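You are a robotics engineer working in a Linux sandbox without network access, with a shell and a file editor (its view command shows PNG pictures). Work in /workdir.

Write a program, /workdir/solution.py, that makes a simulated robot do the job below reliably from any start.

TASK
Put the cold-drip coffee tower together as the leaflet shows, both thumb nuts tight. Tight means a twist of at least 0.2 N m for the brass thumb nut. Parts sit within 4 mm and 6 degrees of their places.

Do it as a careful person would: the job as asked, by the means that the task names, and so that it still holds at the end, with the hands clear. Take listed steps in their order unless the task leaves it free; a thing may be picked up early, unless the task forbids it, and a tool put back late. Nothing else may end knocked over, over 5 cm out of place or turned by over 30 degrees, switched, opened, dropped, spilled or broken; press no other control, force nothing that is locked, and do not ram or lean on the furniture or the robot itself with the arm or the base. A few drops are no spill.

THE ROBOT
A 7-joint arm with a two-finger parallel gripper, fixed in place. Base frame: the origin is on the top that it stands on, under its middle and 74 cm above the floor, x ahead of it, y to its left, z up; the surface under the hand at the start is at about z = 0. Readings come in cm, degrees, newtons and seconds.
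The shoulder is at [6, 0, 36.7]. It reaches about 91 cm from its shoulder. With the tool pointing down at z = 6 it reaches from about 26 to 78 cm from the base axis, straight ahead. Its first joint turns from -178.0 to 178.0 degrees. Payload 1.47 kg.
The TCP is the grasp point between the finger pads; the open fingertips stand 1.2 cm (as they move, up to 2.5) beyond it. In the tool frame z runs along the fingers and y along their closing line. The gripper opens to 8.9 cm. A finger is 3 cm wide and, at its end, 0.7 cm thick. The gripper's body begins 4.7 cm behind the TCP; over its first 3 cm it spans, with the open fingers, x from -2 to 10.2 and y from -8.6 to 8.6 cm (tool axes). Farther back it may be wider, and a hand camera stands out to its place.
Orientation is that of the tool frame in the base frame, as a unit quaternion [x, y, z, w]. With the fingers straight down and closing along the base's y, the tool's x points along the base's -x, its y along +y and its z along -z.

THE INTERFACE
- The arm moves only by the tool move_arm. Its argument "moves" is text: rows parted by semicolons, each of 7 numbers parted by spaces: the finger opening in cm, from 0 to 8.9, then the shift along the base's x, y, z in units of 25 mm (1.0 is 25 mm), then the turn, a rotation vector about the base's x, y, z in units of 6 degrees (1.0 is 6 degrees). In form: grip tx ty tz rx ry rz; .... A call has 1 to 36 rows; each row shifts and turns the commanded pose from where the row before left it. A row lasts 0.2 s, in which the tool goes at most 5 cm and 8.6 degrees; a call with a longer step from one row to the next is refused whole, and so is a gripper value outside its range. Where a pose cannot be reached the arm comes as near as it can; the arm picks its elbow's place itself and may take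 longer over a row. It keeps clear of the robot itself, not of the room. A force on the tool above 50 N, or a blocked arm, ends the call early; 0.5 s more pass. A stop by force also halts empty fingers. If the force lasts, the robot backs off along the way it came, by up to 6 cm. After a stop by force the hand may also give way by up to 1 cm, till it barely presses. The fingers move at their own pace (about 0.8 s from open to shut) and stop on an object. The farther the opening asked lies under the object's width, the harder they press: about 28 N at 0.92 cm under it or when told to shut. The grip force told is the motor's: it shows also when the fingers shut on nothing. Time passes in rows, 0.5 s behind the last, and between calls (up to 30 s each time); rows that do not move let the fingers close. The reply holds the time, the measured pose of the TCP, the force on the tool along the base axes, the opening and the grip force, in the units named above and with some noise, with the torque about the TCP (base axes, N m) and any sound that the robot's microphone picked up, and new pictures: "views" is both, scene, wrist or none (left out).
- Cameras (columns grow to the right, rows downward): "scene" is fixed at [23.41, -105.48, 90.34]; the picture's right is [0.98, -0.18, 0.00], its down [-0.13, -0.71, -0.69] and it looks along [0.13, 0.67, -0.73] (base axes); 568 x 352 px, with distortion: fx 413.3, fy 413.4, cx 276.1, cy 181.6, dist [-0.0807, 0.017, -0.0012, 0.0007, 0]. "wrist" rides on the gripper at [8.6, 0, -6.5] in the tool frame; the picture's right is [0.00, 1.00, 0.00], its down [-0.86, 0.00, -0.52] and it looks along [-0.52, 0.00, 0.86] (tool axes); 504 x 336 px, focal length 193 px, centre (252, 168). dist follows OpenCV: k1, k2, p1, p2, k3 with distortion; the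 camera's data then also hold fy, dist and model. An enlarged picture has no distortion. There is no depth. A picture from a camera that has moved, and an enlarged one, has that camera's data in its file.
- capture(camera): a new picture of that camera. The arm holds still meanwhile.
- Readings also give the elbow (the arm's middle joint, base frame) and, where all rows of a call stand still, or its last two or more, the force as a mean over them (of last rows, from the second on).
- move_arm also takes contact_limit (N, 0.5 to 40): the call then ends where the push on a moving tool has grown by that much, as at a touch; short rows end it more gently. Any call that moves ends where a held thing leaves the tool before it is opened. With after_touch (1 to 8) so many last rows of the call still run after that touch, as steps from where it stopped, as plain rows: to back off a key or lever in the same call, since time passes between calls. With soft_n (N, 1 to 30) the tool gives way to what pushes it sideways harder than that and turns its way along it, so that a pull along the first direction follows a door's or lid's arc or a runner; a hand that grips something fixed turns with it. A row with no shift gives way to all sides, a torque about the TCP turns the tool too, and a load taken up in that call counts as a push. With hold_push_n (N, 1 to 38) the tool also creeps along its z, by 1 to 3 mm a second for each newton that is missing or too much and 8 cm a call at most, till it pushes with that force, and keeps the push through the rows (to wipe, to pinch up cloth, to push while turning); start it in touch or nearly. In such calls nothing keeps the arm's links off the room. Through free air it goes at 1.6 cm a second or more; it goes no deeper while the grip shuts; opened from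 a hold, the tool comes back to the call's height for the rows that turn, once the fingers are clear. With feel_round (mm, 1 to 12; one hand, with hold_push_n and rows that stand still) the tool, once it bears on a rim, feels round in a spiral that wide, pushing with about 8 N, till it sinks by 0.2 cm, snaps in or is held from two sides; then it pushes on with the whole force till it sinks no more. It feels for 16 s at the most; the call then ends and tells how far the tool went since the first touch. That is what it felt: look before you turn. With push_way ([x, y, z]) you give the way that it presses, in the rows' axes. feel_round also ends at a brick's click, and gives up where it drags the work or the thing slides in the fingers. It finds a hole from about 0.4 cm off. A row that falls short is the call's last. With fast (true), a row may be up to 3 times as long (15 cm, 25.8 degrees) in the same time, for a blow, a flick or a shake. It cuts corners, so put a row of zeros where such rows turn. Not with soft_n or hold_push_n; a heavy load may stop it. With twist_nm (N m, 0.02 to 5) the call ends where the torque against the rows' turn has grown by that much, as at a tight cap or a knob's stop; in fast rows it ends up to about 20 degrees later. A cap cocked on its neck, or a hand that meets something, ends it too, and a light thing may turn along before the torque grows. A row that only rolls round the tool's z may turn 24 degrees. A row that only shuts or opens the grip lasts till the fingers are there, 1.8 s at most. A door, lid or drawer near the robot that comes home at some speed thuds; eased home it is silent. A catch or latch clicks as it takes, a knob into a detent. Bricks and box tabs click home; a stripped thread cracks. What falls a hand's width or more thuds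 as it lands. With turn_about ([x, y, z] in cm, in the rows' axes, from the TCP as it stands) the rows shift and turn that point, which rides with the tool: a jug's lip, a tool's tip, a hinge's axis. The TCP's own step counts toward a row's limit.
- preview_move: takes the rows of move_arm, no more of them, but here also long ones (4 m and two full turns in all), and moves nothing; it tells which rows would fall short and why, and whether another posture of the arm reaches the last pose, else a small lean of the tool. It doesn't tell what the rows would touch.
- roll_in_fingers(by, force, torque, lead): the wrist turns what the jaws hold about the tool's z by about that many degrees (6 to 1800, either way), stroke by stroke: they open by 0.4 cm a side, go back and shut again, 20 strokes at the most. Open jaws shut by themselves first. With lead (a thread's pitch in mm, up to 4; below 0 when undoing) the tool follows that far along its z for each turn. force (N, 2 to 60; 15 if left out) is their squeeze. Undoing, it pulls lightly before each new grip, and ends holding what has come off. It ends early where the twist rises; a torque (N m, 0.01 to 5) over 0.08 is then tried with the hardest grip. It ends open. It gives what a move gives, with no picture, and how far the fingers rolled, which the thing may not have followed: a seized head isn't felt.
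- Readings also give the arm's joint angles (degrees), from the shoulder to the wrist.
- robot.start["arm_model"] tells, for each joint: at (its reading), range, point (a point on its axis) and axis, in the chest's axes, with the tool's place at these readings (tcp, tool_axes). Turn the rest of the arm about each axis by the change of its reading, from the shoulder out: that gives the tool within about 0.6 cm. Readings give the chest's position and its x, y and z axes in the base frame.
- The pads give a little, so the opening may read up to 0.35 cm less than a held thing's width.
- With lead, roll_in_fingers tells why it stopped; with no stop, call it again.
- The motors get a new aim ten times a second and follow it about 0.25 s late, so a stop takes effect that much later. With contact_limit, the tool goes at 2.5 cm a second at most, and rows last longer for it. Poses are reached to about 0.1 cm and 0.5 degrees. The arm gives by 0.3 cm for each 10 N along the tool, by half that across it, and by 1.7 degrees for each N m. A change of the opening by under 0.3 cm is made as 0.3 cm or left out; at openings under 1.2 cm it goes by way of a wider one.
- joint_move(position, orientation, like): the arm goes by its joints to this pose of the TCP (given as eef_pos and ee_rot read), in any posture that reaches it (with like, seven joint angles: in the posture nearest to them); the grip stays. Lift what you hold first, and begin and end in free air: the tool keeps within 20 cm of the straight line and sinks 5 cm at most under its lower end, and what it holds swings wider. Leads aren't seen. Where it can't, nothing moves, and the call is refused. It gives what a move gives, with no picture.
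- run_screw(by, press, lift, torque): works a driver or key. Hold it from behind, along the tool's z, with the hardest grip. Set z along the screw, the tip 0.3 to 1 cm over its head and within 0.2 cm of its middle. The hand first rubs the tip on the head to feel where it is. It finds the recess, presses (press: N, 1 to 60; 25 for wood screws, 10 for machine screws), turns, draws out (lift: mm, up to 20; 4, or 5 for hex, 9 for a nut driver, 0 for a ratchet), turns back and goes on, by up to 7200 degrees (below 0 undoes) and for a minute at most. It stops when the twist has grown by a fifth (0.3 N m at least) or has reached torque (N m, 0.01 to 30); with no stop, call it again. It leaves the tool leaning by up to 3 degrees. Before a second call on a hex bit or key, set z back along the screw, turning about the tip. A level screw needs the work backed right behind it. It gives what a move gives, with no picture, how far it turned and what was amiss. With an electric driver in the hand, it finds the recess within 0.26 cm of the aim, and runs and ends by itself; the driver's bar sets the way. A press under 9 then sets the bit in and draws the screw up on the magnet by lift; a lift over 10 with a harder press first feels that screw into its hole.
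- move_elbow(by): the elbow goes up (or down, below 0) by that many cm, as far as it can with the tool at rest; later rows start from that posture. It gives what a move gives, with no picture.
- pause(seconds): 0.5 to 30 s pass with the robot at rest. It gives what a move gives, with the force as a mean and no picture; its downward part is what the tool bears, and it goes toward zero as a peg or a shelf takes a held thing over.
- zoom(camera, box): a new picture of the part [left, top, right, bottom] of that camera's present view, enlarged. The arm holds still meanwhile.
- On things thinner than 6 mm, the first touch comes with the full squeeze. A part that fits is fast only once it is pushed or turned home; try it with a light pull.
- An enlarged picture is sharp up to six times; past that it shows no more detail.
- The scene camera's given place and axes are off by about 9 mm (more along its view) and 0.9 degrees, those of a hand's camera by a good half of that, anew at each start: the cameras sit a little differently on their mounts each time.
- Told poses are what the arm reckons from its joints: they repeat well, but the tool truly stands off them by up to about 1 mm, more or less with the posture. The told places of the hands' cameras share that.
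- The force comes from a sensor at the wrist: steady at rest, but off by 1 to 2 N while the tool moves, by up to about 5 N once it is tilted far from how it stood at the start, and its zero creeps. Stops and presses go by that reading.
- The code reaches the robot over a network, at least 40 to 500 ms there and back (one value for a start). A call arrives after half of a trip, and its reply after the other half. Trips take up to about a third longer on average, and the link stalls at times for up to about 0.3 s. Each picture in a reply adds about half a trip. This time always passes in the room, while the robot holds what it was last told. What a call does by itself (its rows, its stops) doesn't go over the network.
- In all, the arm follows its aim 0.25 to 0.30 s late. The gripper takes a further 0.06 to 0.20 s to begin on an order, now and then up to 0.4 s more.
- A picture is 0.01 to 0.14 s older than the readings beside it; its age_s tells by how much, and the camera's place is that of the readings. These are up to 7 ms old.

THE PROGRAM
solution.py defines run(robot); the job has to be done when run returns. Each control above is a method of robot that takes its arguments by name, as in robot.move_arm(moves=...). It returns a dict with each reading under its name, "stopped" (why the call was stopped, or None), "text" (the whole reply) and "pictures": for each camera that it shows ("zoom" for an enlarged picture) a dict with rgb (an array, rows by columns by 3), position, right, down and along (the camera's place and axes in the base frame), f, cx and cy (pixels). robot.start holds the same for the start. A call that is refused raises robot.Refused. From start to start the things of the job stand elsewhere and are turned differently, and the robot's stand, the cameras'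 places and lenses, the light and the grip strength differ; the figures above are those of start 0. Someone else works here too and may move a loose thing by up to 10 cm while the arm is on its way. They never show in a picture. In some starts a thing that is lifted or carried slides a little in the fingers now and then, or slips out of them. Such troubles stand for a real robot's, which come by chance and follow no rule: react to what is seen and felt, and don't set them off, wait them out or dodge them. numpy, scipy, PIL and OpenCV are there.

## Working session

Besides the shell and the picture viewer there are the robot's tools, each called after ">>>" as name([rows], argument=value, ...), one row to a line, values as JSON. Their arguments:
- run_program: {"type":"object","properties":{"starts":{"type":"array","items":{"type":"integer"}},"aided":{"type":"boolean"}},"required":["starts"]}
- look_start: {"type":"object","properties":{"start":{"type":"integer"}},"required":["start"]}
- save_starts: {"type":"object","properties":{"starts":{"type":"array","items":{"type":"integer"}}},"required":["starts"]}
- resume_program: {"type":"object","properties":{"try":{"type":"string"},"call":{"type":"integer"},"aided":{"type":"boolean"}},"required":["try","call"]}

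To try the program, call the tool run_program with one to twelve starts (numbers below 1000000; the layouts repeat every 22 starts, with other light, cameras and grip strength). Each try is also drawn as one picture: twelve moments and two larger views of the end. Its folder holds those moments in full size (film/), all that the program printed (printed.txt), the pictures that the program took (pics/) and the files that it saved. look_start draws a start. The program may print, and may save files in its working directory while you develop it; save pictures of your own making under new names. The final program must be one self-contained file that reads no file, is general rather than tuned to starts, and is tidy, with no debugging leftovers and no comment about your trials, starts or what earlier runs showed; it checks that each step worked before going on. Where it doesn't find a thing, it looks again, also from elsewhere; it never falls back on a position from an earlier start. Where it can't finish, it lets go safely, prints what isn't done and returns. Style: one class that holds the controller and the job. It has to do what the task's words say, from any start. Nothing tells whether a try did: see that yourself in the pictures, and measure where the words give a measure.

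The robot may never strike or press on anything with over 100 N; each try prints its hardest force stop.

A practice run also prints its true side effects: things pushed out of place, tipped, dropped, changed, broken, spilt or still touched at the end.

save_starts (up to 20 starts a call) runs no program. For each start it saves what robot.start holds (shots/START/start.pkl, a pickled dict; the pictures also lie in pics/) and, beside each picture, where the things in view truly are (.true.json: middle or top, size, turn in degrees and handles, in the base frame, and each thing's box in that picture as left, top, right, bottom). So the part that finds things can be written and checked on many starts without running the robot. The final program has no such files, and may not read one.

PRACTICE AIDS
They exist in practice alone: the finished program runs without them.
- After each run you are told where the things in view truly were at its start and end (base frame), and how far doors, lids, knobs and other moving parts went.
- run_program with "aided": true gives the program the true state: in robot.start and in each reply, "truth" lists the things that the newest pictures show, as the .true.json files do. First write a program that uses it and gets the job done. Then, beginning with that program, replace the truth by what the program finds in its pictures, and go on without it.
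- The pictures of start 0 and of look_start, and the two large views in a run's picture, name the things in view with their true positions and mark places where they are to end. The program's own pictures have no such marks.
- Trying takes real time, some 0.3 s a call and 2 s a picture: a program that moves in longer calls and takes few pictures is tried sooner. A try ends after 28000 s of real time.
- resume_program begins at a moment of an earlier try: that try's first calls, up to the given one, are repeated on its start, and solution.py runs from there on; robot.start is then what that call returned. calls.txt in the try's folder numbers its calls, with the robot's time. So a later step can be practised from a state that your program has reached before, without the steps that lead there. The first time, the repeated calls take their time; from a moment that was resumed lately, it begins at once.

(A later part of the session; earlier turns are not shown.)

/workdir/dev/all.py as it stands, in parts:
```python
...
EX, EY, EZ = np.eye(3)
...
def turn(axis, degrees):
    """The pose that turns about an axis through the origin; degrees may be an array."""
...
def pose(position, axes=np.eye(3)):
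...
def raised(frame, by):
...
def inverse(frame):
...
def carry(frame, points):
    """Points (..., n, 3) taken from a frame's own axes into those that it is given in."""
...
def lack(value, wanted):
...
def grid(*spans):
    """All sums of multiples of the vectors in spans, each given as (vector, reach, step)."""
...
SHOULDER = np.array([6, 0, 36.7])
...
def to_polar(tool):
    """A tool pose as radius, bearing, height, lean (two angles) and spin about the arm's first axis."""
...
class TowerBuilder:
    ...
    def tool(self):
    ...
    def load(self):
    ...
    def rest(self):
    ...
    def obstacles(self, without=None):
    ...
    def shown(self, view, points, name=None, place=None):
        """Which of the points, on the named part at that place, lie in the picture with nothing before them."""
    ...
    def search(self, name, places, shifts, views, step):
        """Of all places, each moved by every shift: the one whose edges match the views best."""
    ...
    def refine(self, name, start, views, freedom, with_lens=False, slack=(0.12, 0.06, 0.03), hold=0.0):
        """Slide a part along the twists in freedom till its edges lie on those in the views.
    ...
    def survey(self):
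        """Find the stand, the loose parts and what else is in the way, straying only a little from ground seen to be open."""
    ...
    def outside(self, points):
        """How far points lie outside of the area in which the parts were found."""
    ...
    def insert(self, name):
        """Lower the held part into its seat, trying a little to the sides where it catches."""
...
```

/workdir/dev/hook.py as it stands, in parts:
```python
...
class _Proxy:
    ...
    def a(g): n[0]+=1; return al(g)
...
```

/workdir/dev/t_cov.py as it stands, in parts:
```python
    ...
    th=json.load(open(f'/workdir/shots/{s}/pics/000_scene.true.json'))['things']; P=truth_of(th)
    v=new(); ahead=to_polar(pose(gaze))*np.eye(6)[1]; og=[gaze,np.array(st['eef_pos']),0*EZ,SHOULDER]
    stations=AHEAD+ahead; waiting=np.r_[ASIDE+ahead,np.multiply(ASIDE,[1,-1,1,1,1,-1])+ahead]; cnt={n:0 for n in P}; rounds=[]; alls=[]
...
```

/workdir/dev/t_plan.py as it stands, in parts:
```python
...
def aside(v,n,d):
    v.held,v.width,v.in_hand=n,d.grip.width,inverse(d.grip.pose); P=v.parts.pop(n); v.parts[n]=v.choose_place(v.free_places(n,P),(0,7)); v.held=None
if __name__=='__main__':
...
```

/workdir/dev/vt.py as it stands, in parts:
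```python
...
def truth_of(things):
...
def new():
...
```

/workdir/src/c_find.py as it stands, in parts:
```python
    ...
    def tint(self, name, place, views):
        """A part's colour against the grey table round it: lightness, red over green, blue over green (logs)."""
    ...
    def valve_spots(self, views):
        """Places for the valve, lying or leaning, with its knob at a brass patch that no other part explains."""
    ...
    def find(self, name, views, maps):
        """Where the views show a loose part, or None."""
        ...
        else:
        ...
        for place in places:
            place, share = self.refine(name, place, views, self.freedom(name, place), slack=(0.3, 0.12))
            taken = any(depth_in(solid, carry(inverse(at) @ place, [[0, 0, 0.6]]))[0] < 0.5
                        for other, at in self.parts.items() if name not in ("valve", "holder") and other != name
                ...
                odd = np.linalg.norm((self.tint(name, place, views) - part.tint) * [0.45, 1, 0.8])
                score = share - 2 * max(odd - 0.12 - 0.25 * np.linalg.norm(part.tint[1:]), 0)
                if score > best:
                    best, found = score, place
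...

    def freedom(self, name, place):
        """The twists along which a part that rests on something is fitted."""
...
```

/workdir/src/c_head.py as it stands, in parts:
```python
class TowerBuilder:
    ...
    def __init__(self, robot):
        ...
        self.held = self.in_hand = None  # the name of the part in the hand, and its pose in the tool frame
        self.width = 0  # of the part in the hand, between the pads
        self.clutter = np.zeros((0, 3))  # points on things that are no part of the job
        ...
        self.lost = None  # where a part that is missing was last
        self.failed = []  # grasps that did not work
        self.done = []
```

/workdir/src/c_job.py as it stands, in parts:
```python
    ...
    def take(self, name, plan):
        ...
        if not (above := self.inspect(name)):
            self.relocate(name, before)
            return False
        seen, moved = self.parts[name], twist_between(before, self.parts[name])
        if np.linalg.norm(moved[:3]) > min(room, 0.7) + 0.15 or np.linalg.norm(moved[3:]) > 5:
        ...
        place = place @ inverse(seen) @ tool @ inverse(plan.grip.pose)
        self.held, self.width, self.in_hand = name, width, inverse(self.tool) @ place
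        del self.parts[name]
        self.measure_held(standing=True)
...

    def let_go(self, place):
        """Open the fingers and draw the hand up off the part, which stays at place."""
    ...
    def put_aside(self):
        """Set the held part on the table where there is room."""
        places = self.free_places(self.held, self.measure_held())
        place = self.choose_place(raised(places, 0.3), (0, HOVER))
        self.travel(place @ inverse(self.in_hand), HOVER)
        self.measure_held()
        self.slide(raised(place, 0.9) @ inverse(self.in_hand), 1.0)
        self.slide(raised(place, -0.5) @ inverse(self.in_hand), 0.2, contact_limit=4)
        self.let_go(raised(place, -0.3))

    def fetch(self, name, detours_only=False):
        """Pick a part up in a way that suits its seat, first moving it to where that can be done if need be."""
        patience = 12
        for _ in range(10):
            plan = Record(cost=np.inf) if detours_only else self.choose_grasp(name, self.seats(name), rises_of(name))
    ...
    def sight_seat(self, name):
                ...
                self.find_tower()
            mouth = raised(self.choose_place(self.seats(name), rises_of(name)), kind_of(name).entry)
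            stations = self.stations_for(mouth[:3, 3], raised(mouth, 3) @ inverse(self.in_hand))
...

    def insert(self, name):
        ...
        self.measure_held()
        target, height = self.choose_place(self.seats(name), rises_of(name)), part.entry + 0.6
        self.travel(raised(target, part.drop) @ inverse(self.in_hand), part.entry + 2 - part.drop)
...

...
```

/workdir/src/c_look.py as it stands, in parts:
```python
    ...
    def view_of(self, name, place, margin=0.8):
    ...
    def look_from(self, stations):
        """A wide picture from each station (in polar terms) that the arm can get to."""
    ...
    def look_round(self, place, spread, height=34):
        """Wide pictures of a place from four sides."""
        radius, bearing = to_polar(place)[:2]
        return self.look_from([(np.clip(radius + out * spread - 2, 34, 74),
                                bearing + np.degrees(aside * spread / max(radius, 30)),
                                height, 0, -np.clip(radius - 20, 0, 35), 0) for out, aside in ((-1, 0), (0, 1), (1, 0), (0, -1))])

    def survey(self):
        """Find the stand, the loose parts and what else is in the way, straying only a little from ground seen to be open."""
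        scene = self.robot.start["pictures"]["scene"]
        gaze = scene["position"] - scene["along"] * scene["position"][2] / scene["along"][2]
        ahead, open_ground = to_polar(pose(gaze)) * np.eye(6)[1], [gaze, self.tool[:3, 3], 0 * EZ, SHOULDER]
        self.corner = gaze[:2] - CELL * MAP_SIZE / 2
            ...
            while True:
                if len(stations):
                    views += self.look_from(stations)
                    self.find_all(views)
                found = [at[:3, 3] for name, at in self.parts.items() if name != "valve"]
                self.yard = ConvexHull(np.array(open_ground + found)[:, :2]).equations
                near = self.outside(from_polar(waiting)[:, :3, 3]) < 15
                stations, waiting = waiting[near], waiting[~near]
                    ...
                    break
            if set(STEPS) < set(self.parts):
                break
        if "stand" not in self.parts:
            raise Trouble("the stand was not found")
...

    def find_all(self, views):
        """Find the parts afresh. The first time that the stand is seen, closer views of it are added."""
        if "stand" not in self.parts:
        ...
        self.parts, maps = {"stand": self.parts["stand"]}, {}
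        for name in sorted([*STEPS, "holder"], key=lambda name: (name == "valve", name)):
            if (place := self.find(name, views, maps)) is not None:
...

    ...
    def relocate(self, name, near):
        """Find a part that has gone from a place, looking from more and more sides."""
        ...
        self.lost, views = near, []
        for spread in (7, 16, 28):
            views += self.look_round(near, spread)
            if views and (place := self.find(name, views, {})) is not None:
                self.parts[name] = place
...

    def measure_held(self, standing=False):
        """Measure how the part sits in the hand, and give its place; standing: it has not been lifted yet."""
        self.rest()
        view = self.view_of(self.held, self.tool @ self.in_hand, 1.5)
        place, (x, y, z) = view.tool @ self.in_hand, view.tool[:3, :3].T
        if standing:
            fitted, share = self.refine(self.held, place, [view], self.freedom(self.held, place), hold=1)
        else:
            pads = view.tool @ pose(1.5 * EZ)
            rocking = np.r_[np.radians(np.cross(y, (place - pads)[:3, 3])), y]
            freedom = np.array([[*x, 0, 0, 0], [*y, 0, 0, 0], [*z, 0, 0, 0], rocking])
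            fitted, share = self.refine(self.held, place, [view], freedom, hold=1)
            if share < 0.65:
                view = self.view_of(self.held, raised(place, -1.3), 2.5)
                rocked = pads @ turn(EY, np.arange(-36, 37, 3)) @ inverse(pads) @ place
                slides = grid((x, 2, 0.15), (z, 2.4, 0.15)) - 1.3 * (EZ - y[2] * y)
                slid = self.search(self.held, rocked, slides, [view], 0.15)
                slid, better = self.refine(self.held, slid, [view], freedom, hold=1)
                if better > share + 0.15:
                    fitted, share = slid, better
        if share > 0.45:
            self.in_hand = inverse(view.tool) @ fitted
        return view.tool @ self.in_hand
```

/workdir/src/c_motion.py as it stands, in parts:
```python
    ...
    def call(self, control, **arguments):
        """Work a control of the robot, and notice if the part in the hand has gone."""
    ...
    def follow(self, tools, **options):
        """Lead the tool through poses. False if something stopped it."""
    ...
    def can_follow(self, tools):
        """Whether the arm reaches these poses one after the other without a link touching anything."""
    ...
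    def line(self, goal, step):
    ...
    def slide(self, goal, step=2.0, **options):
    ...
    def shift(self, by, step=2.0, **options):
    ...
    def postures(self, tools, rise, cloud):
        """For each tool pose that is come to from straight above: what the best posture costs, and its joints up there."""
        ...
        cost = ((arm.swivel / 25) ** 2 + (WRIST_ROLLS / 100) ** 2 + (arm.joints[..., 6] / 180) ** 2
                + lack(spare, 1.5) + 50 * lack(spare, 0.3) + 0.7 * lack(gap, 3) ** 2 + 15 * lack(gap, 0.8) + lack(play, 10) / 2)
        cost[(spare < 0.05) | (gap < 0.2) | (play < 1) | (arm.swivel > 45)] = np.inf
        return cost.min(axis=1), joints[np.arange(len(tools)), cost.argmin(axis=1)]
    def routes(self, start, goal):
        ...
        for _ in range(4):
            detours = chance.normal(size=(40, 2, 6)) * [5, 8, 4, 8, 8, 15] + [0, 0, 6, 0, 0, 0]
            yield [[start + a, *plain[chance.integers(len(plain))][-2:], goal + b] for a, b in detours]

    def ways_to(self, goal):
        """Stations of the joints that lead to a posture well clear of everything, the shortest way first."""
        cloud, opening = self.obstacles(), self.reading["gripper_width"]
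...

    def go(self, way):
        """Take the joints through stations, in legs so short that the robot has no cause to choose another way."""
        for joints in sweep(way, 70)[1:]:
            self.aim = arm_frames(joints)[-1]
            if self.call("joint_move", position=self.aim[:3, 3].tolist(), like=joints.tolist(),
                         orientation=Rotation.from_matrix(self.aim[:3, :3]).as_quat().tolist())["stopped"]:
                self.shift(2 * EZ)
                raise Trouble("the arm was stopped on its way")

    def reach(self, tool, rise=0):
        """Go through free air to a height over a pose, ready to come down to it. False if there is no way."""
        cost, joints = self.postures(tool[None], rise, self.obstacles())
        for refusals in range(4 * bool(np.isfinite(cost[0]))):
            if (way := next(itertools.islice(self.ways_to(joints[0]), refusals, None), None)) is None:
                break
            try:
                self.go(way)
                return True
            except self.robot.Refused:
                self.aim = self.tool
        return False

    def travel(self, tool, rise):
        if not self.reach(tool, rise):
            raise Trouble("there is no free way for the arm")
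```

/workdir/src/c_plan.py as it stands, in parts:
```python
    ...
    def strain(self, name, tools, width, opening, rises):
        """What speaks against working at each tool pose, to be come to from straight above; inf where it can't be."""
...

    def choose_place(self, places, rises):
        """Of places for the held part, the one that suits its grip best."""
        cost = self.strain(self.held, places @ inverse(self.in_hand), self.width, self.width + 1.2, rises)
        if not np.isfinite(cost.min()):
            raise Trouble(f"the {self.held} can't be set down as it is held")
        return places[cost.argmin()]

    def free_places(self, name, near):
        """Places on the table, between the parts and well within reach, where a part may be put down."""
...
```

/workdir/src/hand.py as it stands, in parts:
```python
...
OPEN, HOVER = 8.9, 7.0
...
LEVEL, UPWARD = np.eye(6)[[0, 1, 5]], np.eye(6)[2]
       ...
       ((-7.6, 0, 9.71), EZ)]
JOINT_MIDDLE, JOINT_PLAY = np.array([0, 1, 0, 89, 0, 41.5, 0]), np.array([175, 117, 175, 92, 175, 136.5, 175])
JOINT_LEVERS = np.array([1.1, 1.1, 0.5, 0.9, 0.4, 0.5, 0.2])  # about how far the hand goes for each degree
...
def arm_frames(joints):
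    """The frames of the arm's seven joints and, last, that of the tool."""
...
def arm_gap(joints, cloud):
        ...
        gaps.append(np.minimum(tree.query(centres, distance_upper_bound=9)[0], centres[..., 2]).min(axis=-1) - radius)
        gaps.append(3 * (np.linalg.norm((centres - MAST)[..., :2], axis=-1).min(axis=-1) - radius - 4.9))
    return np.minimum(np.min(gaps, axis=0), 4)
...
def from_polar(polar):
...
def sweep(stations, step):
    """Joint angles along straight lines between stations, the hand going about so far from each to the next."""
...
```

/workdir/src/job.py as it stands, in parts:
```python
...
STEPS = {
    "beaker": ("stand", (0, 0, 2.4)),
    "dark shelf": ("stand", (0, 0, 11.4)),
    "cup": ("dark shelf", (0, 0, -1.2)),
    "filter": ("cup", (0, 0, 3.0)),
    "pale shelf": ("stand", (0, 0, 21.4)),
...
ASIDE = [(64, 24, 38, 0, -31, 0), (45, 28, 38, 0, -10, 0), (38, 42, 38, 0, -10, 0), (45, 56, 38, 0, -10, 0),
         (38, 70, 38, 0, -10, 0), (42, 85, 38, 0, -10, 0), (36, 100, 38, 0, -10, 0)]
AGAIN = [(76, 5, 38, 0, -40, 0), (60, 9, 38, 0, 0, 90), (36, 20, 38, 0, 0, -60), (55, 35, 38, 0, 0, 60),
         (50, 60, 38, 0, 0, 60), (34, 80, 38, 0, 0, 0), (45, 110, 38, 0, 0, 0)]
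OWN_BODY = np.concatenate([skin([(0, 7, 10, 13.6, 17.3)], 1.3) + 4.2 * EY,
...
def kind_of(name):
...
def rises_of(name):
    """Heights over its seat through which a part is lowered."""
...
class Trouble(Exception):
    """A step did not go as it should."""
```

```bash
cd /workdir && cat runs/024_start13/log.txt | head; grep -n "joint_move" runs/024_start13/raw.txt | head -3 | cut -c1-420; python3 - <<'EOF'
import sys; sys.path.insert(0,'/workdir/dev')
from vt import *
ims=[cv2.imread(f'/workdir/shots/{s}/pics/000_scene.png') for s in (13,6,16,0,4,8)]
ims=[cv2.resize(i,(568,352)) for i in ims]
cv2.imwrite('/workdir/v/a.png',np.vstack([np.hstack(ims[:3]),np.hstack(ims[3:])]))
EOF
```

```text
[5 9s]   stopped: joint_move the force on the tool passed its limit at 55 N (the readings are from  [17.22, -36.42, 38.4]
[6 9s] TROUBLE the arm was stopped on its way [17 -36 40]
[8 10s] END [] t 17.1
4:4 joint_move {'position': [38.492843920825884, -19.883511458231958, 39.167494221088106], 'like': [-19.806078530561315, -23.662017448127934, -10.349999999999998, 130.28020911632308, -3.6000000000000036, 67.83180842614354, 3.3500000000000076], 'orientation': [0.9611087300503254, -0.27227885265008434, 0.0460248491249892, 0.003993580301727715]} {'time': 12.2, 'eef_pos': [38.44, -19.93, 39.14], 'contact_force': [0.0, 0.
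5:5 joint_move {'position': [11.608783096243526, -37.583793088398465, 38.000000376398134], 'like': [-81.51215706112264, -27.024034896255863, 3.820235411643142e-15, 136.66041823264618, -7.206780088249771e-15, 60.36361685228708, 1.5118671983380937e-14], 'orientation': [0.7546132287631507, -0.6503558654826387, 0.0660201016114737, 0.05689876440830088]} {'time': 14.1, 'eef_pos': [17.22, -36.42, 38.4], 'contact_force': [5.
7:7 joint_move {'position': [17.23799984076012, -36.38999938032674, 46.358000139135605], 'like': [-71.47883890385638, -26.850028190101284, 0.2186201570727915, 122.88202479374795, -2.780805444261563, 74.03635226723314, 3.740627284730656], 'orientation': [0.7928612900626255, -0.6027225459437631, 0.05821174911521386, 0.06861413554250305]} {'time': 16.1, 'eef_pos': [17.13, -36.35, 46.26], 'contact_force': [1.0, 1.8, -0.8
```

View /workdir/v/a.png

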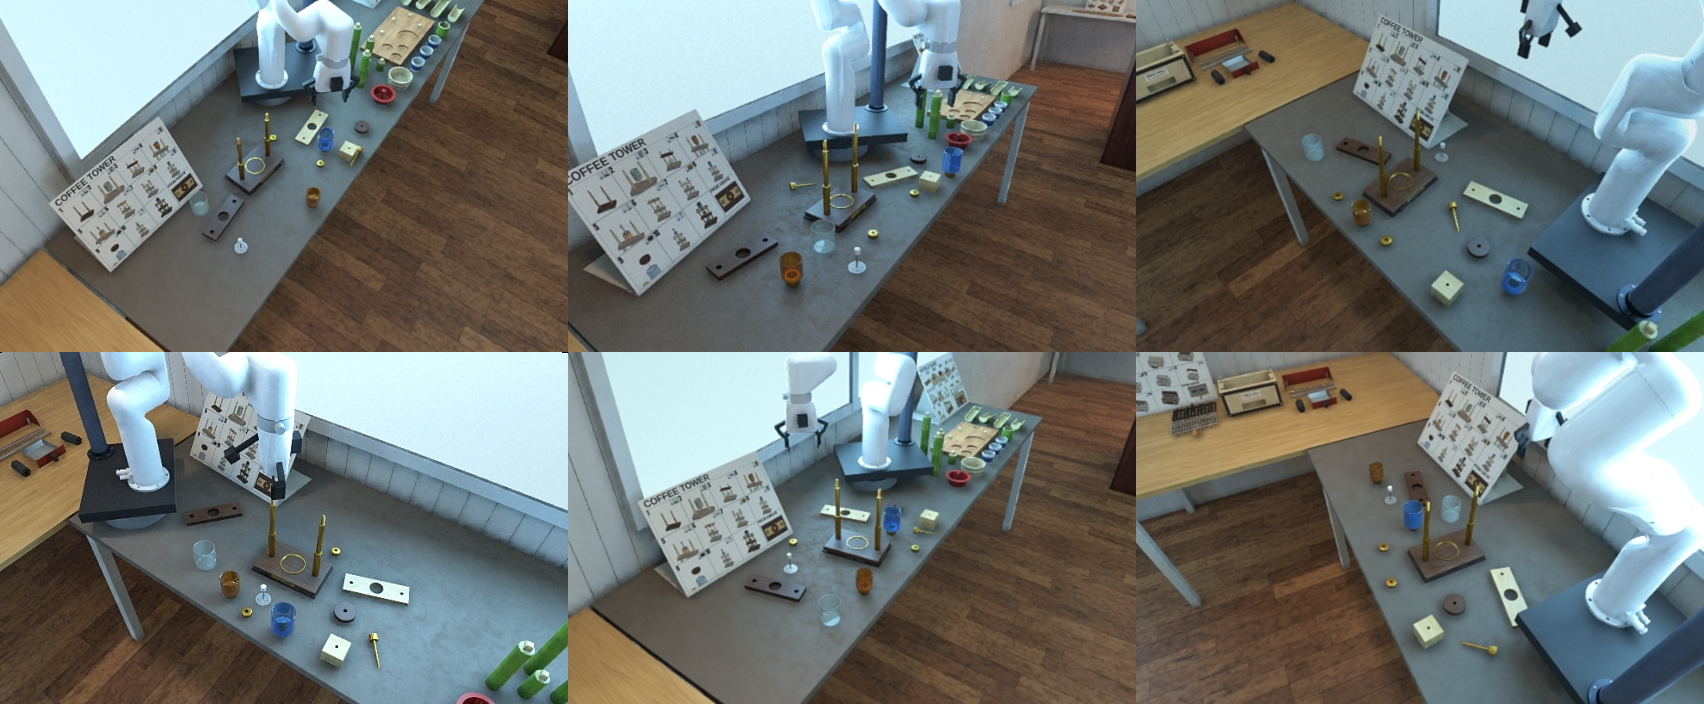

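```bash
cd /workdir && sed -i "s/og=\[gaze,np.array(st\['eef_pos'\]),0\*EZ,SHOULDER\]/og=[gaze,0*EZ,SHOULDER+EY]/" dev/t_cov.py && python3 dev/t_cov.py; python3 - <<'EOF'
import sys; sys.path.insert(0,'/workdir/dev')
from vt import *
for s in (12,2,18,6):
    P=truth_of(json.load(open(f'/workdir/shots/{s}/pics/000_scene.true.json'))['things'])
    print(s,{n:tuple(int(x) for x in to_polar(T)[:2]) for n,T in P.items()})
EOF
```

```text
0 [7, 3] bearings -42..14 max out 16 {}
1 [7, 6] bearings -28..56 max out 12 {}
2 [7, 5, 2] bearings -14..100 max out 16 {}
3 [7, 3] bearings -28..28 max out 12 {}
4 [7, 4] bearings -28..42 max out 9 {}
5 [7, 4, 2] bearings -28..70 max out 15 {}
6 [7, 7, 1] bearings -42..85 max out 18 {}
7 [7, 6] bearings -28..70 max out 9 {}
8 [7, 5] bearings -28..42 max out 12 {'valve': 3}
9 [7, 6] bearings -28..70 max out 12 {}
10 [7, 6, 2] bearings -28..85 max out 14 {}
11 [7, 5] bearings -14..70 max out 11 {}
12 [7, 5] bearings -14..70 max out 20 {'tank': 3, 'lid': 1}
13 [7, 8] bearings -42..70 max out 16 {}
15 [7, 3, 2] bearings -14..70 max out 25 {}
16 [7, 4, 2] bearings -28..70 max out 14 {}
17 [7, 5, 2] bearings -42..70 max out 13 {'valve': 3}
18 [7, 6, 2] bearings -28..100 max out 14 {}
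19 [7, 7] bearings -28..70 max out 12 {}
12 {'stand': (28, -81), 'beaker': (42, -42), 'dark shelf': (59, -81), 'cup': (44, -73), 'filter': (56, -67), 'pale shelf': (29, -46), 'tank': (25, -14), 'lid': (23, 25), 'valve': (28, -27), 'nut 1': (35, -36), 'nut 2': (49, -55)}
2 {'stand': (42, -64), 'beaker': (61, -60), 'dark shelf': (63, -72), 'cup': (73, -64), 'filter': (81, -74), 'pale shelf': (29, -32), 'tank': (38, -84), 'lid': (35, -6), 'valve': (30, -86), 'nut 1': (46, -46), 'nut 2': (30, 9), 'holder': (35, -19)}
18 {'stand': (34, -10), 'beaker': (67, -12), 'dark shelf': (52, -27), 'cup': (55, -14), 'filter': (52, 1), 'pale shelf': (21, 48), 'tank': (30, 18), 'lid': (35, 56), 'valve': (36, 24), 'nut 1': (65, -31), 'nut 2': (39, 16), 'holder': (35, 40)}
6 {'stand': (33, -10), 'beaker': (50, -15), 'dark shelf': (59, -34), 'cup': (63, -20), 'filter': (58, -6), 'pale shelf': (23, 32), 'tank': (38, 56), 'lid': (27, 68), 'valve': (21, -30), 'nut 1': (47, 0), 'nut 2': (35, 28), 'holder': (35, 40)}
```

```bash
cd /workdir && python3 - <<'EOF'
def sub(path, old, new):
    s=open(path).read(); assert s.count(old)==1,(path,old,s.count(old)); open(path,'w').write(s.replace(old,new))
sub('src/job.py','(38, 70, 38, 0, -10, 0), (42, 85, 38, 0, -10, 0), (36, 100, 38, 0, -10, 0)]','(36, 68, 38, 0, -10, 0), (31, 84, 38, 0, 0, 0), (40, 90, 38, 0, -10, 0), (31, 106, 38, 0, 0, 0)]')
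sub('src/job.py','(34, 80, 38, 0, 0, 0), (45, 110, 38, 0, 0, 0)]','(45, 78, 38, 0, 0, 0), (42, 110, 38, 0, 0, 0), (31, 128, 38, 0, 0, 0)]')
sub('src/c_look.py','[gaze, self.tool[:3, 3], 0 * EZ, SHOULDER]','[gaze, SHOULDER + EY, SHOULDER - EY]')
EOF
sed -i "s/og=\[gaze,0\*EZ,SHOULDER+EY\]/og=[gaze,SHOULDER-EY,SHOULDER+EY]/" dev/t_cov.py && python3 dev/t_cov.py; cat dev/t_find.py
```

```text
0 [7, 3] bearings -42..14 max out 16 {}
1 [7, 6] bearings -28..56 max out 12 {}
2 [7, 6, 2] bearings -14..106 max out 16 {}
3 [7, 3] bearings -28..28 max out 12 {}
4 [7, 4] bearings -28..42 max out 9 {}
5 [7, 3, 4] bearings -14..90 max out 15 {}
6 [7, 7, 2] bearings -42..90 max out 18 {}
7 [7, 6] bearings -28..68 max out 9 {}
8 [7, 5] bearings -28..42 max out 12 {'valve': 3}
9 [7, 7] bearings -28..84 max out 12 {}
10 [7, 6, 2] bearings -28..84 max out 14 {}
11 [7, 5, 1] bearings -14..84 max out 12 {}
12 [7, 5, 1, 1] bearings -14..106 max out 20 {'lid': 3}
13 [7, 9] bearings -42..84 max out 16 {}
15 [7, 3, 3] bearings -14..84 max out 25 {}
16 [7, 4, 2] bearings -28..68 max out 14 {}
17 [7, 5, 2] bearings -42..68 max out 13 {'valve': 3}
18 [7, 7, 2] bearings -28..106 max out 14 {}
19 [7, 7] bearings -28..68 max out 12 {}
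import sys; sys.path.insert(0,'/workdir/dev')
from vt import *
def load(s,run='010'):
    st,log=pickle.load(open(f'/workdir/runs/{run}_start{s}/log.pkl','rb'))
    v=new(); return v,st,[v.as_view(l['pic']) for l in log if l['tag']=='wide'],[v.as_view(l['pic']) for l in log if l['tag'].startswith('cal')]
if __name__=='__main__':
  for s in map(int,sys.argv[1:]):
    v,st,views,cal=load(s); tr=truth_of(st['truth']); t0=time.time()
    v.corner=tr['stand'][:2,3]-64+[3.1,-2.2]
    place=v.find_stand(views); print(s,twist_between(tr['stand'],place).round(2),time.time()-t0)
    place,q=v.refine('stand',place,views+cal,LEVEL,True,(.3,.15,.08,.04))
    v.parts={'stand':place}; maps={}; views=views+cal[::2]
    for n in [n for n in STEPS if n!='valve']+['holder','valve']:
        p=v.find(n,views,maps)
        if p is None: print(' ',n,'MISSING'); continue
        v.parts[n]=p
        d=min((np.linalg.norm(p[:3,3]-T[:3,3]) for k,T in tr.items() if kind_of(k)==kind_of(n)),default=-1)
        print(' ',n,round(d,2),round(time.time()-t0),end='')
    print(); print(v.parts['valve'][:3,2].round(2),tr['valve'][:3,2].round(2),v.tint('valve',v.parts['valve'],views),v.refine('valve',v.parts['valve'],views,LEVEL)[1])
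    c=v.find_clutter(views); print(len(c),round(time.time()-t0))
```

```bash
cd /workdir && cat > dev/t_vs.py <<'EOF'
import sys; sys.path.insert(0,'/workdir/dev')
from vt import *
def load(run):
    truth,st,views=pickle.load(open(f'/workdir/runs/{run}/survey.pkl','rb')); v=new(); v.__dict__.update(st)
    for w in views: w.image=w.image.astype(np.float32)
    return v,truth_of(truth) if truth else {},views
if __name__=='__main__':
  for run in sys.argv[1:]:
    v,tr,views=load(run); got=v.parts.pop('valve',None); v.yard=ConvexHull(v.obstacles()[:,:2]).equations; out=[]
    part=kind_of('valve')
    for place in v.valve_spots(views):
        place,share=v.refine('valve',place,views,v.freedom('valve',place),slack=(.3,.12))
        odd=np.linalg.norm((v.tint('valve',place,views)-part.tint)*[.45,1,.8]); c=carry(place,[[0,0,4.35]])[0]
        n=sum(v.shown(w,carry(place,[[0,0,7.9],[0,0,1]])).all() for w in views)
        out.append((share-2*max(odd-.12-.25*np.linalg.norm(part.tint[1:]),0),share,odd,v.outside(c),np.linalg.norm(c-carry(tr['valve'],[[0,0,4.35]])[0]),n))
    print(run,len(views),' | '.join('%.2f q%.2f odd%.2f out%.0f err%.1f n%d'%o for o in sorted(out,reverse=True)[:4]))
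EOF
python3 dev/t_vs.py 024_start{0,3,6,7,9,12,17} 022_start{1,2}
```

```text
024_start0 15 0.78 q0.78 odd0.15 out3 err0.1 n7 | 0.78 q0.78 odd0.16 out3 err0.1 n7 | 0.51 q0.51 odd0.20 out10 err63.5 n7 | 0.49 q0.60 odd0.30 out57 err72.8 n0
024_start3 15 0.57 q0.57 odd0.14 out17 err58.8 n7 | 0.54 q0.54 odd0.18 out18 err60.1 n7 | 0.54 q0.54 odd0.16 out3 err0.5 n11 | 0.49 q0.49 odd0.17 out-3 err5.0 n8
024_start6 15 0.85 q0.86 odd0.25 out9 err0.0 n9 | 0.76 q0.78 odd0.25 out9 err0.2 n9 | 0.49 q0.51 odd0.25 out30 err70.7 n3 | 0.25 q0.50 odd0.37 out15 err22.8 n10
024_start7 15 0.87 q0.87 odd0.22 out7 err0.1 n6 | 0.50 q0.50 odd0.16 out15 err72.4 n11 | 0.50 q0.50 odd0.16 out47 err111.4 n4 | 0.49 q0.49 odd0.19 out11 err68.8 n10
024_start9 15 0.78 q0.85 odd0.28 out-11 err0.1 n9 | 0.73 q0.78 odd0.27 out-11 err0.2 n9 | 0.47 q0.47 odd0.23 out14 err57.3 n8 | 0.40 q0.40 odd0.23 out16 err59.0 n9
024_start12 15 0.90 q0.90 odd0.21 out-6 err0.1 n6 | 0.85 q0.85 odd0.22 out-6 err0.1 n6 | 0.46 q0.46 odd0.13 out27 err83.9 n5 | 0.34 q0.48 odd0.31 out22 err42.8 n3
024_start17 15 0.76 q0.85 odd0.29 out12 err0.2 n3 | 0.76 q0.85 odd0.29 out12 err0.2 n3 | 0.49 q0.49 odd0.21 out14 err72.7 n7 | 0.48 q0.48 odd0.18 out17 err78.7 n9
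022_start1 15 0.91 q0.91 odd0.15 out9 err0.0 n6 | 0.55 q0.55 odd0.18 out13 err68.1 n7 | 0.52 q0.52 odd0.12 out35 err110.5 n3 | 0.52 q0.52 odd0.23 out40 err103.3 n0
022_start2 15 0.82 q0.82 odd0.22 out1 err0.1 n6 | 0.79 q0.79 odd0.21 out1 err0.1 n6 | 0.43 q0.46 odd0.26 out14 err33.1 n10 | 0.42 q0.42 odd0.18 out22 err77.6 n5
```

```bash
cd /workdir && python3 - <<'EOF'
def sub(path, old, new):
    s=open(path).read(); assert s.count(old)==1,(path,old,s.count(old)); open(path,'w').write(s.replace(old,new))
# arm limits and mast
sub('src/hand.py','np.array([0, 1, 0, 89, 0, 41.5, 0]), np.array([175, 117, 175, 92, 175, 136.5, 175])','np.array([0, 1, 0, 83.5, 0, 28, 0]), np.array([175, 117, 175, 86.5, 175, 123, 175])')
sub('src/hand.py','- radius - 4.9))','- radius - 6.3))')
sub('src/c_motion.py','''+ lack(spare, 1.5) + 50 * lack(spare, 0.3) + 0.7 * lack(gap, 3) ** 2 + 15 * lack(gap, 0.8) + lack(play, 10) / 2)''',
'''+ lack(spare, 1.5) + 50 * lack(spare, 0.3) + 0.7 * lack(gap, 3) ** 2 + 15 * lack(gap, 0.8) + lack(play, 10) / 2
                + lack(arm.joints[..., 5], 5) / 12 + 15 * lack(0.1, tools[:, None, 2, 2] + 0.3))''')
sub('src/c_motion.py','''            detours = chance.normal(size=(40, 2, 6)) * [5, 8, 4, 8, 8, 15] + [0, 0, 6, 0, 0, 0]
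            yield [[start + a, *plain[chance.integers(len(plain))][-2:], goal + b] for a, b in detours]
''','''            detours = chance.normal(size=(40, 2, 6)) * [5, 8, 4, 8, 8, 15] + [0, 0, 6, 0, 0, 0]
            leans = np.where([0, 0, 0, 1, 1, 0], chance.choice([0, 0.5, 1], size=(40, 1, 1)), 1)
            routes = [np.array([start + a, *plain[chance.integers(len(plain))][-2:], goal + b]) for a, b in detours]
            yield [*(routes * leans), *(routes * leans)[:20, 1:3]]
''')
s=open('src/c_motion.py').read()
a=s.index('    def go(self, way):'); b=s.index('    def travel(')
s=s[:a]+'''    def go(self, way):
        """Take the joints through stations, in legs so short that the robot has no cause to choose another way.

        A leg that the robot refuses is tried in rows, and ends the way: the result is then False.
        """
        for joints in sweep(way, 70)[1:]:
            leg, self.aim = sweep([self.joints, joints], 1.4), arm_frames(joints)[-1]
            try:
                stopped = self.call("joint_move", position=self.aim[:3, 3].tolist(), like=joints.tolist(),
                                    orientation=Rotation.from_matrix(self.aim[:3, :3]).as_quat().tolist())["stopped"]
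                refused = False
            except self.robot.Refused:
                self.aim, tools, refused = self.tool, arm_frames(leg[1:37])[-1], True
                stopped = self.can_follow(tools) and not self.follow(tools)
            if stopped:
                self.shift(2 * EZ)
                raise Trouble("the arm was stopped on its way")
            if refused:
                return False
        return True

    def reach(self, tool, rise=0):
        """Go through free air to a height over a pose, ready to come down to it. False if there is no way."""
        (cost, joints), stuck = self.postures(tool[None], rise, self.obstacles()), 0
        for _ in range(6 * bool(np.isfinite(cost[0]))):
            before, way = self.joints, next(itertools.islice(self.ways_to(joints[0]), stuck, None), None)
            if way is None:
                break
            if self.go(way) or (np.allclose(self.aim, raised(tool, rise), atol=0.1) and self.can_follow(self.line(tool, 2))):
                return True
            stuck = stuck + 1 if np.allclose(self.joints, before, atol=3) else 0
        return False

'''+s[b:]
open('src/c_motion.py','w').write(s)

# finder
sub('src/c_find.py','''            place, share = self.refine(name, place, views, self.freedom(name, place), slack=(0.3, 0.12))
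''','''            freedom = np.r_[self.freedom(name, place), [UPWARD] * (name == "valve")]
            place, share = self.refine(name, place, views, freedom, slack=(0.3, 0.12))
''') if False else None
sub('src/c_find.py','''                score = share - 2 * max(odd - 0.12 - 0.25 * np.linalg.norm(part.tint[1:]), 0)
''','''                score = (share - 2 * lack(0.12 + 0.25 * np.linalg.norm(part.tint[1:]), odd)
                         - lack(5, self.outside(place[:3, 3])) / 100 * (name == "valve")
                         - 0.15 * any(np.linalg.norm((miss - place)[:3, 3]) < 2.5 for miss in self.missed))
''')
sub('src/c_head.py','''        self.failed = []  # grasps that did not work
''','''        self.missed = []  # places at which a part was looked for in vain
        self.failed = []  # grasps that did not work
        self.lookouts = []  # the stations from which the table was surveyed
''')
sub('src/c_look.py','''                if len(stations):
                    views += self.look_from(stations)
                    self.find_all(views)
                found = [at[:3, 3] for name, at in self.parts.items() if name != "valve"]
''','''                if len(stations):
                    self.lookouts += list(stations)
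                    views += self.look_from(stations)
                    self.find_upright(views)
                found = [at[:3, 3] for at in self.parts.values()]
''')
sub('src/c_look.py','''            if set(STEPS) < set(self.parts):
                break
''','''            if "valve" not in self.parts and (valve := self.find("valve", views, {})) is not None:
                self.parts["valve"] = valve
            if set(STEPS) < set(self.parts):
                break
''')
sub('src/c_look.py','''    def find_all(self, views):
        """Find the parts afresh.''','''    def find_upright(self, views):
        """Find afresh all parts but the valve.''')
sub('src/c_look.py','''        for name in sorted([*STEPS, "holder"], key=lambda name: (name == "valve", name)):''','''        for name in sorted({*STEPS, "holder"} - {"valve"}):''')
sub('src/c_look.py','''        radius, bearing = to_polar(place)[:2]
        return self.look_from([(np.clip(radius + out * spread - 2, 34, 74),
                                bearing + np.degrees(aside * spread / max(radius, 30)),
                                height, 0, -np.clip(radius - 20, 0, 35), 0) for out, aside in ((-1, 0), (0, 1), (1, 0), (0, -1))])
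''','''        radius, bearing = to_polar(place)[:2]
        stations = np.array([(np.clip(radius + out * spread - 2, 34, 74), bearing + np.degrees(aside * spread / max(radius, 30)),
                              height, 0, -np.clip(radius - 20, 0, 35), 0) for out, aside in ((-1, 0), (0, 1), (1, 0), (0, -1))])
        return self.look_from(stations[self.near_yard(stations)])

    def near_yard(self, stations):
        """Which stations lie so near the parts that no wall is to be feared there."""
        return self.outside(from_polar(stations)[:, :3, 3]) < 15
''')
sub('src/c_look.py','near = self.outside(from_polar(waiting)[:, :3, 3]) < 15','near = self.near_yard(waiting)')
sub('src/c_look.py','''        for spread in (7, 16, 28):
            views += self.look_round(near, spread)
''','''        for spread in (7, 16, None):
            views += self.look_round(near, spread) if spread else self.look_from(self.lookouts)
''')
sub('src/c_job.py','''            self.relocate(name, before)
            return False
''','''            self.missed.append(before)
            self.relocate(name, before)
            return False
''')
# setting down
sub('src/c_job.py','''        places = self.free_places(self.held, self.measure_held())
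        place = self.choose_place(raised(places, 0.3), (0, HOVER))
        self.travel(place @ inverse(self.in_hand), HOVER)
        self.measure_held()
        self.slide(raised(place, 0.9) @ inverse(self.in_hand), 1.0)
        self.slide(raised(place, -0.5) @ inverse(self.in_hand), 0.2, contact_limit=4)
        self.let_go(raised(place, -0.3))
''','''        places = self.free_places(self.held, self.measure_held())
        for height in (0.3, 1, 2):
            cost = self.strain(self.held, raised(places, height) @ inverse(self.in_hand), self.width, self.width + 1.2, (0, HOVER))
            for place in places[np.argsort(cost)[:min(np.isfinite(cost).sum(), 12):4]]:
                if self.reach(raised(place, height) @ inverse(self.in_hand), HOVER):
                    self.measure_held()
                    self.slide(raised(place, height + 0.9) @ inverse(self.in_hand), 1.0)
                    self.slide(raised(place, -0.2) @ inverse(self.in_hand), 0.2, contact_limit=4)
                    self.let_go(place)
                    return
        raise Trouble(f"the {self.held} can't be set down as it is held")
''')
sub('src/c_plan.py','''    def choose_place(self, places, rises):
        """Of places for the held part, the one that suits its grip best."""
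        cost = self.strain(self.held, places @ inverse(self.in_hand), self.width, self.width + 1.2, rises)
        if not np.isfinite(cost.min()):
            raise Trouble(f"the {self.held} can't be set down as it is held")
        return places[cost.argmin()]
''','''    def rank_places(self, places, rises):
        """Those places for the held part that its grip allows, the one that suits it best first."""
        cost = self.strain(self.held, places @ inverse(self.in_hand), self.width, self.width + 1.2, rises)
        return places[np.argsort(cost)[:np.isfinite(cost).sum()]]

    def choose_seat(self):
        """Of the held part's poses in the tower, the one that suits its grip best."""
        seats = self.rank_places(self.seats(self.held), rises_of(self.held))
        if not len(seats):
            raise Trouble(f"the {self.held} can't be put in its seat as it is held")
        return seats[0]
''')
sub('src/c_job.py','''            cost = self.strain(self.held, raised(places, height) @ inverse(self.in_hand), self.width, self.width + 1.2, (0, HOVER))
            for place in places[np.argsort(cost)[:min(np.isfinite(cost).sum(), 12):4]]:
''','''            for place in raised(self.rank_places(raised(places, height), (0, HOVER))[:12:4], -height):
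''')
sub('src/c_job.py','raised(self.choose_place(self.seats(name), rises_of(name)), kind_of(name).entry)','raised(self.choose_seat(), kind_of(name).entry)')
sub('src/c_job.py','self.choose_place(self.seats(name), rises_of(name)), part.entry + 0.6','self.choose_seat(), part.entry + 0.6')
sub('dev/t_plan.py','v.choose_place(v.free_places(n,P),(0,7))','v.rank_places(v.free_places(n,P),(0,7))[0]')
EOF
python3 dev/t_plan.py 0 1 2 3 4 5 6 7 8 9 > /tmp/q1.txt & cd /workdir && python3 dev/t_plan.py 10 11 12 13 15 16 17 18 19 > /tmp/q2.txt; wait; cat /tmp/p1.txt /tmp/p2.txt | sed 's/^\(start [0-9]*\).*/\1/' > /tmp/pa; cat /tmp/q1.txt /tmp/q2.txt | sed 's/^\(start [0-9]*\).*/\1/' > /tmp/qa; diff -U1 /tmp/pa /tmp/qa; cat dev/t_held.py
```

```text
--- /tmp/pa	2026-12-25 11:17:20.654876310 +0000
+++ /tmp/qa	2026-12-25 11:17:20.660549196 +0000
@@ -1,3 +1,5 @@
 start 0
-  GATHER valve later inf now 16.7 pick [79 -49 3 -9 -21 -55] w2.2 grip [-2.3 -0.0 8.4]
+  GATHER valve later inf now 17.5 pick [79 -49 3 -9 -21 -55] w2.2 grip [-2.3 -0.0 8.4]
+  dark shelf DETOUR(13) 2.9 pick [21 -25 3 -16 26 31] w5.6 grip [0.2 0.0 2.9]
+  dark shelf  4.8 pick [33 -54 2 -0 0 -6] w5.6 grip [2.6 0.0 2.4]
 start 1
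@@ -6,5 +8,6 @@
 start 2
+  valve  8.1 pick [27 -69 3 -39 -10 -76] w2.2 grip [-1.9 -0.0 9.3]
 start 3
-  dark shelf  7.8 pick [68 18 3 5 -40 7] w5.6 grip [-6.8 0.0 2.9]
-  cup  8.8 pick [83 26 7 -0 -50 -0] w5.0 grip [-0.4 0.0 7.1]
+  dark shelf  9.9 pick [68 18 3 5 -40 7] w5.6 grip [-6.8 0.0 2.9]
+  cup  9.6 pick [83 26 7 10 -49 12] w5.0 grip [-0.4 0.0 7.1]
 start 4
@@ -13,11 +16,12 @@
 start 5
-  dark shelf  9.2 pick [80 -37 3 -17 -25 -33] w5.6 grip [6.3 0.0 2.9]
+  dark shelf  10.8 pick [80 -37 3 -17 -25 -33] w5.6 grip [6.3 0.0 2.9]
 start 6
 start 7
-  dark shelf  7.8 pick [72 -29 3 30 -26 49] w5.6 grip [-6.8 0.0 2.9]
+  dark shelf  8.5 pick [72 -29 3 30 -26 49] w5.6 grip [-6.8 0.0 2.9]
 start 8
-  cup  7.4 pick [81 21 7 13 -58 13] w5.0 grip [-0.4 0.0 6.9]
+  cup  9.1 pick [81 21 7 36 -48 37] w5.0 grip [-0.4 0.0 6.9]
+  valve  8.6 pick [28 80 3 -10 6 -32] w2.2 grip [-1.9 -0.0 8.3]
 start 9
-  beaker DETOUR(inf) 2.2 pick [83 19 6 -2 -40 -3] w5.8 grip [-0.3 0.0 6.5]
-  beaker  1.0 pick [53 15 6 -0 -0 21] w5.8 grip [0.0 0.0 5.9]
+  beaker DETOUR(inf) 2.5 pick [83 19 6 -2 -40 -3] w5.8 grip [-0.3 0.0 6.5]
+  beaker  0.9 pick [65 38 6 -0 0 -11] w5.8 grip [0.0 0.0 5.9]
   cup  7.3 pick [76 29 7 -1 -10 -5] w5.0 grip [-0.1 0.0 6.9]
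@@ -25,3 +29,3 @@
 start 11
-  cup  7.4 pick [76 28 7 -19 -57 -19] w5.0 grip [-0.4 0.0 6.9]
+  cup  8.9 pick [76 28 7 -41 -44 -43] w5.0 grip [-0.4 0.0 6.9]
 start 12
@@ -32,8 +36,9 @@
 start 16
-  beaker DETOUR(inf) 6.0 pick [84 26 6 5 -50 5] w5.8 grip [-0.3 0.0 6.4]
-  beaker  1.0 pick [45 45 6 -0 -0 0] w5.8 grip [0.0 0.0 5.9]
+  beaker DETOUR(inf) 6.8 pick [84 26 6 5 -50 5] w5.8 grip [-0.3 0.0 6.4]
+  beaker  1.0 pick [45 49 6 -0 0 -4] w5.8 grip [0.0 0.0 5.9]
 start 17
-  beaker DETOUR(inf) 1.0 pick [77 -27 6 0 -20 1] w5.8 grip [-0.2 0.0 6.3]
-  beaker  1.0 pick [53 -38 6 -0 0 -19] w5.8 grip [0.0 0.0 5.9]
-  valve  15.2 pick [26 69 3 40 12 89] w2.2 grip [-2.4 0.0 7.9]
+  beaker DETOUR(inf) 1.3 pick [77 -27 6 0 -20 1] w5.8 grip [-0.2 0.0 6.3]
+  beaker  0.9 pick [60 -16 6 -0 0 -5] w5.8 grip [0.0 0.0 5.9]
+  valve DETOUR(27) 13.7 pick [26 69 3 40 12 89] w2.2 grip [-2.4 0.0 7.9]
+  valve  4.3 pick [32 3 3 8 -5 57] w2.2 grip [-1.8 -0.0 8.6]
 start 18
import sys; sys.path.insert(0,'/workdir/dev')
from fv import *
run,a,b=sys.argv[1],int(sys.argv[2]),int(sys.argv[3]); ih=None
for f in sorted(glob.glob(f'/workdir/runs/{run}/fit/*')):
    n=int(f.split('/')[-1][:4])
    if not a<=n<=b: continue
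    v,d=loadfit(f); w=d.views[0]
    if v.held!=d.name: continue
    first=ih is None
    if not first: v.in_hand=ih
    v.rest=lambda:0; v.view_of=lambda *a:w; r0=v.refine; log=[]
    v.refine=lambda *a,**k:(r:=r0(*a,**k),log.append(round(r[1],2)))[0]
    v.measure_held(first); ih=v.in_hand
    if first: ref=ih
    print(n,log,np.round(twist_between(ref,ih),2))
```

```bash
cd /workdir && python3 - <<'EOF'
def sub(path, old, new):
    s=open(path).read(); assert s.count(old)==1,(path,old,s.count(old)); open(path,'w').write(s.replace(old,new))
s=open('src/c_look.py').read()
a=s.index('    def measure_held(')
s=s[:a]+'''    def measure_held(self, standing=False):
        """Measure how the part sits in the hand, and give its place; standing: it has not been lifted yet."""
        self.rest()
        view = self.view_of(self.held, self.tool @ self.in_hand, 1.5)
        place, (x, y, z), anew = view.tool @ self.seated, view.tool[:3, :3].T, standing
        if standing:
            fitted, share = self.refine(self.held, place, [view], self.freedom(self.held, place), hold=1)
        else:
            pads = view.tool @ pose(1.5 * EZ)
            rocking = np.r_[np.radians(np.cross(y, (place - pads)[:3, 3])), y]
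            freedom = np.array([[*x, 0, 0, 0], [*y, 0, 0, 0], [*z, 0, 0, 0], rocking])
            fitted, share = self.refine(self.held, place, [view], freedom, hold=1)
            if share < 0.65:
                view = self.view_of(self.held, raised(place, -1.3), 2.5)
                rocked = pads @ turn(EY, np.arange(-36, 37, 3)) @ inverse(pads) @ place
                slides = grid((x, 2, 0.15), (z, 2.4, 0.15)) - 1.3 * (EZ - y[2] * y)
                slid = self.search(self.held, rocked, slides, [view], 0.15)
                slid, better = self.refine(self.held, slid, [view], freedom, hold=1)
                if better > share + 0.15:
                    fitted, share, anew = slid, better, True
        if share > 0.45:
            self.in_hand = inverse(view.tool) @ fitted
            self.seated = self.in_hand if anew else self.seated
        return view.tool @ self.in_hand
'''
open('src/c_look.py','w').write(s)
sub('src/c_job.py','''        self.held, self.width, self.in_hand = name, width, inverse(self.tool) @ place
''','''        self.held, self.width = name, width
        self.in_hand = self.seated = squared(inverse(self.tool) @ place)
''')
sub('src/c_head.py','''        self.width = 0''','''        self.seated = None  # that pose as it was when the part was gripped, or after it last slid
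        self.width = 0''')
EOF
cat dev/fv.py; for r in 024_start{0,3,6,7,9,12,17} 022_start{1,2}; do echo $r $(ls runs/$r/fit | grep valve | cut -c1-4 | tr '\n' ' '); done
```

```text
import sys; sys.path.insert(0,'/workdir/dev')
from vt import *
def loadfit(f):
    d=Record(**pickle.load(open(f,'rb'))); v=new(); v.__dict__.update(d.state)
    for w in d.views: w.image=cv2.imdecode(w.image,1).astype(np.float32)
    return v,d
if __name__=='__main__':
    run=sys.argv[1]; ims=[]; lab=[]
    for n in sys.argv[4:]:
        for f in sorted(glob.glob(f'/workdir/runs/{run}/fit/{int(n):04d}_*')):
            v,d=loadfit(f); ims.append(draw(v,d.views[-1],[(d.name,d.place)],1.5)); lab.append(f'{n} {d.name} {d.share:.2f}')
    mont(ims,'/workdir/v/a.png',int(sys.argv[2]),float(sys.argv[3])/1.5,lab)
024_start0 0060 0065 0068 0071 0082 0500 0527 0532 0535 0561 0562 0566 0569 0572 0575 0576 0579 0582 0586 0589 0592 0593 0596 0597 0600 0601 0604 0605 0609 0610 0613 0614 0618 0619 0622 0623 0627 0628 0631 0632 0635 0636 0639 0640 0643 0644 0647 0648 0652 0653 0656 0657 0660 0661 0664 0665 0668 0669 0672 0673 0677 0678 0681 0682 0685 0686 0689 0690 0693 0694 0697 0698 0702 0705 0706 0709 0710 0713 0714 0717 0718 0721 0722 0726 0727 0730 0731 0734 0735 0738 0739 0743 0744 0747 0748 0752 0753 0756 0759 0762 0765 0768 0772 0773 0776 0779 0780 0783 0784 0787 0788 0791 0792 0796 0799 0800 0803 0804 0807 0808 0811 0812 0817 0819 0821 0823 0825 0827
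024_start3 0485 0504 0523 0554 0573 0591 0622 0641 0673 0694 0712 0717 0720 0728 0733 0736 0739 0742 0745 0748 0752 0755 0758 0761 0764 0767 0771 0774 0778 0781 0784 0787 0790 0793 0797 0800 0804 0807 0810 0814 0817 0820 0823 0826 0829 0833 0836 0839 0842 0845 0848 0852 0855 0858 0861 0864 0867 0871 0874 0877 0880 0883 0886 0890 0893 0897 0900 0903 0907 0910 0913 0916 0919 0922 0927 0932 0941 0946 0949 0956 0961 0964 0970
024_start6 0461 0466 0469 0478 0484 0487 0490 0496
024_start7 0470 0475 0478 0487 0492 0495 0498 0504
024_start9 0499 0504 0507 0528 0533 0536 0539 0542 0551 0556 0559 0580 0586 0589 0592 0598
024_start12 0545 0550 0553 0562 0569 0575
024_start17 0515 0520 0523 0532 0544 0546 0548 0550 0552 0554
022_start1 0465 0470 0473 0482 0493 0499
022_start2 0642 0647 0650 0660 0666 0669 0672 0675 0681
```

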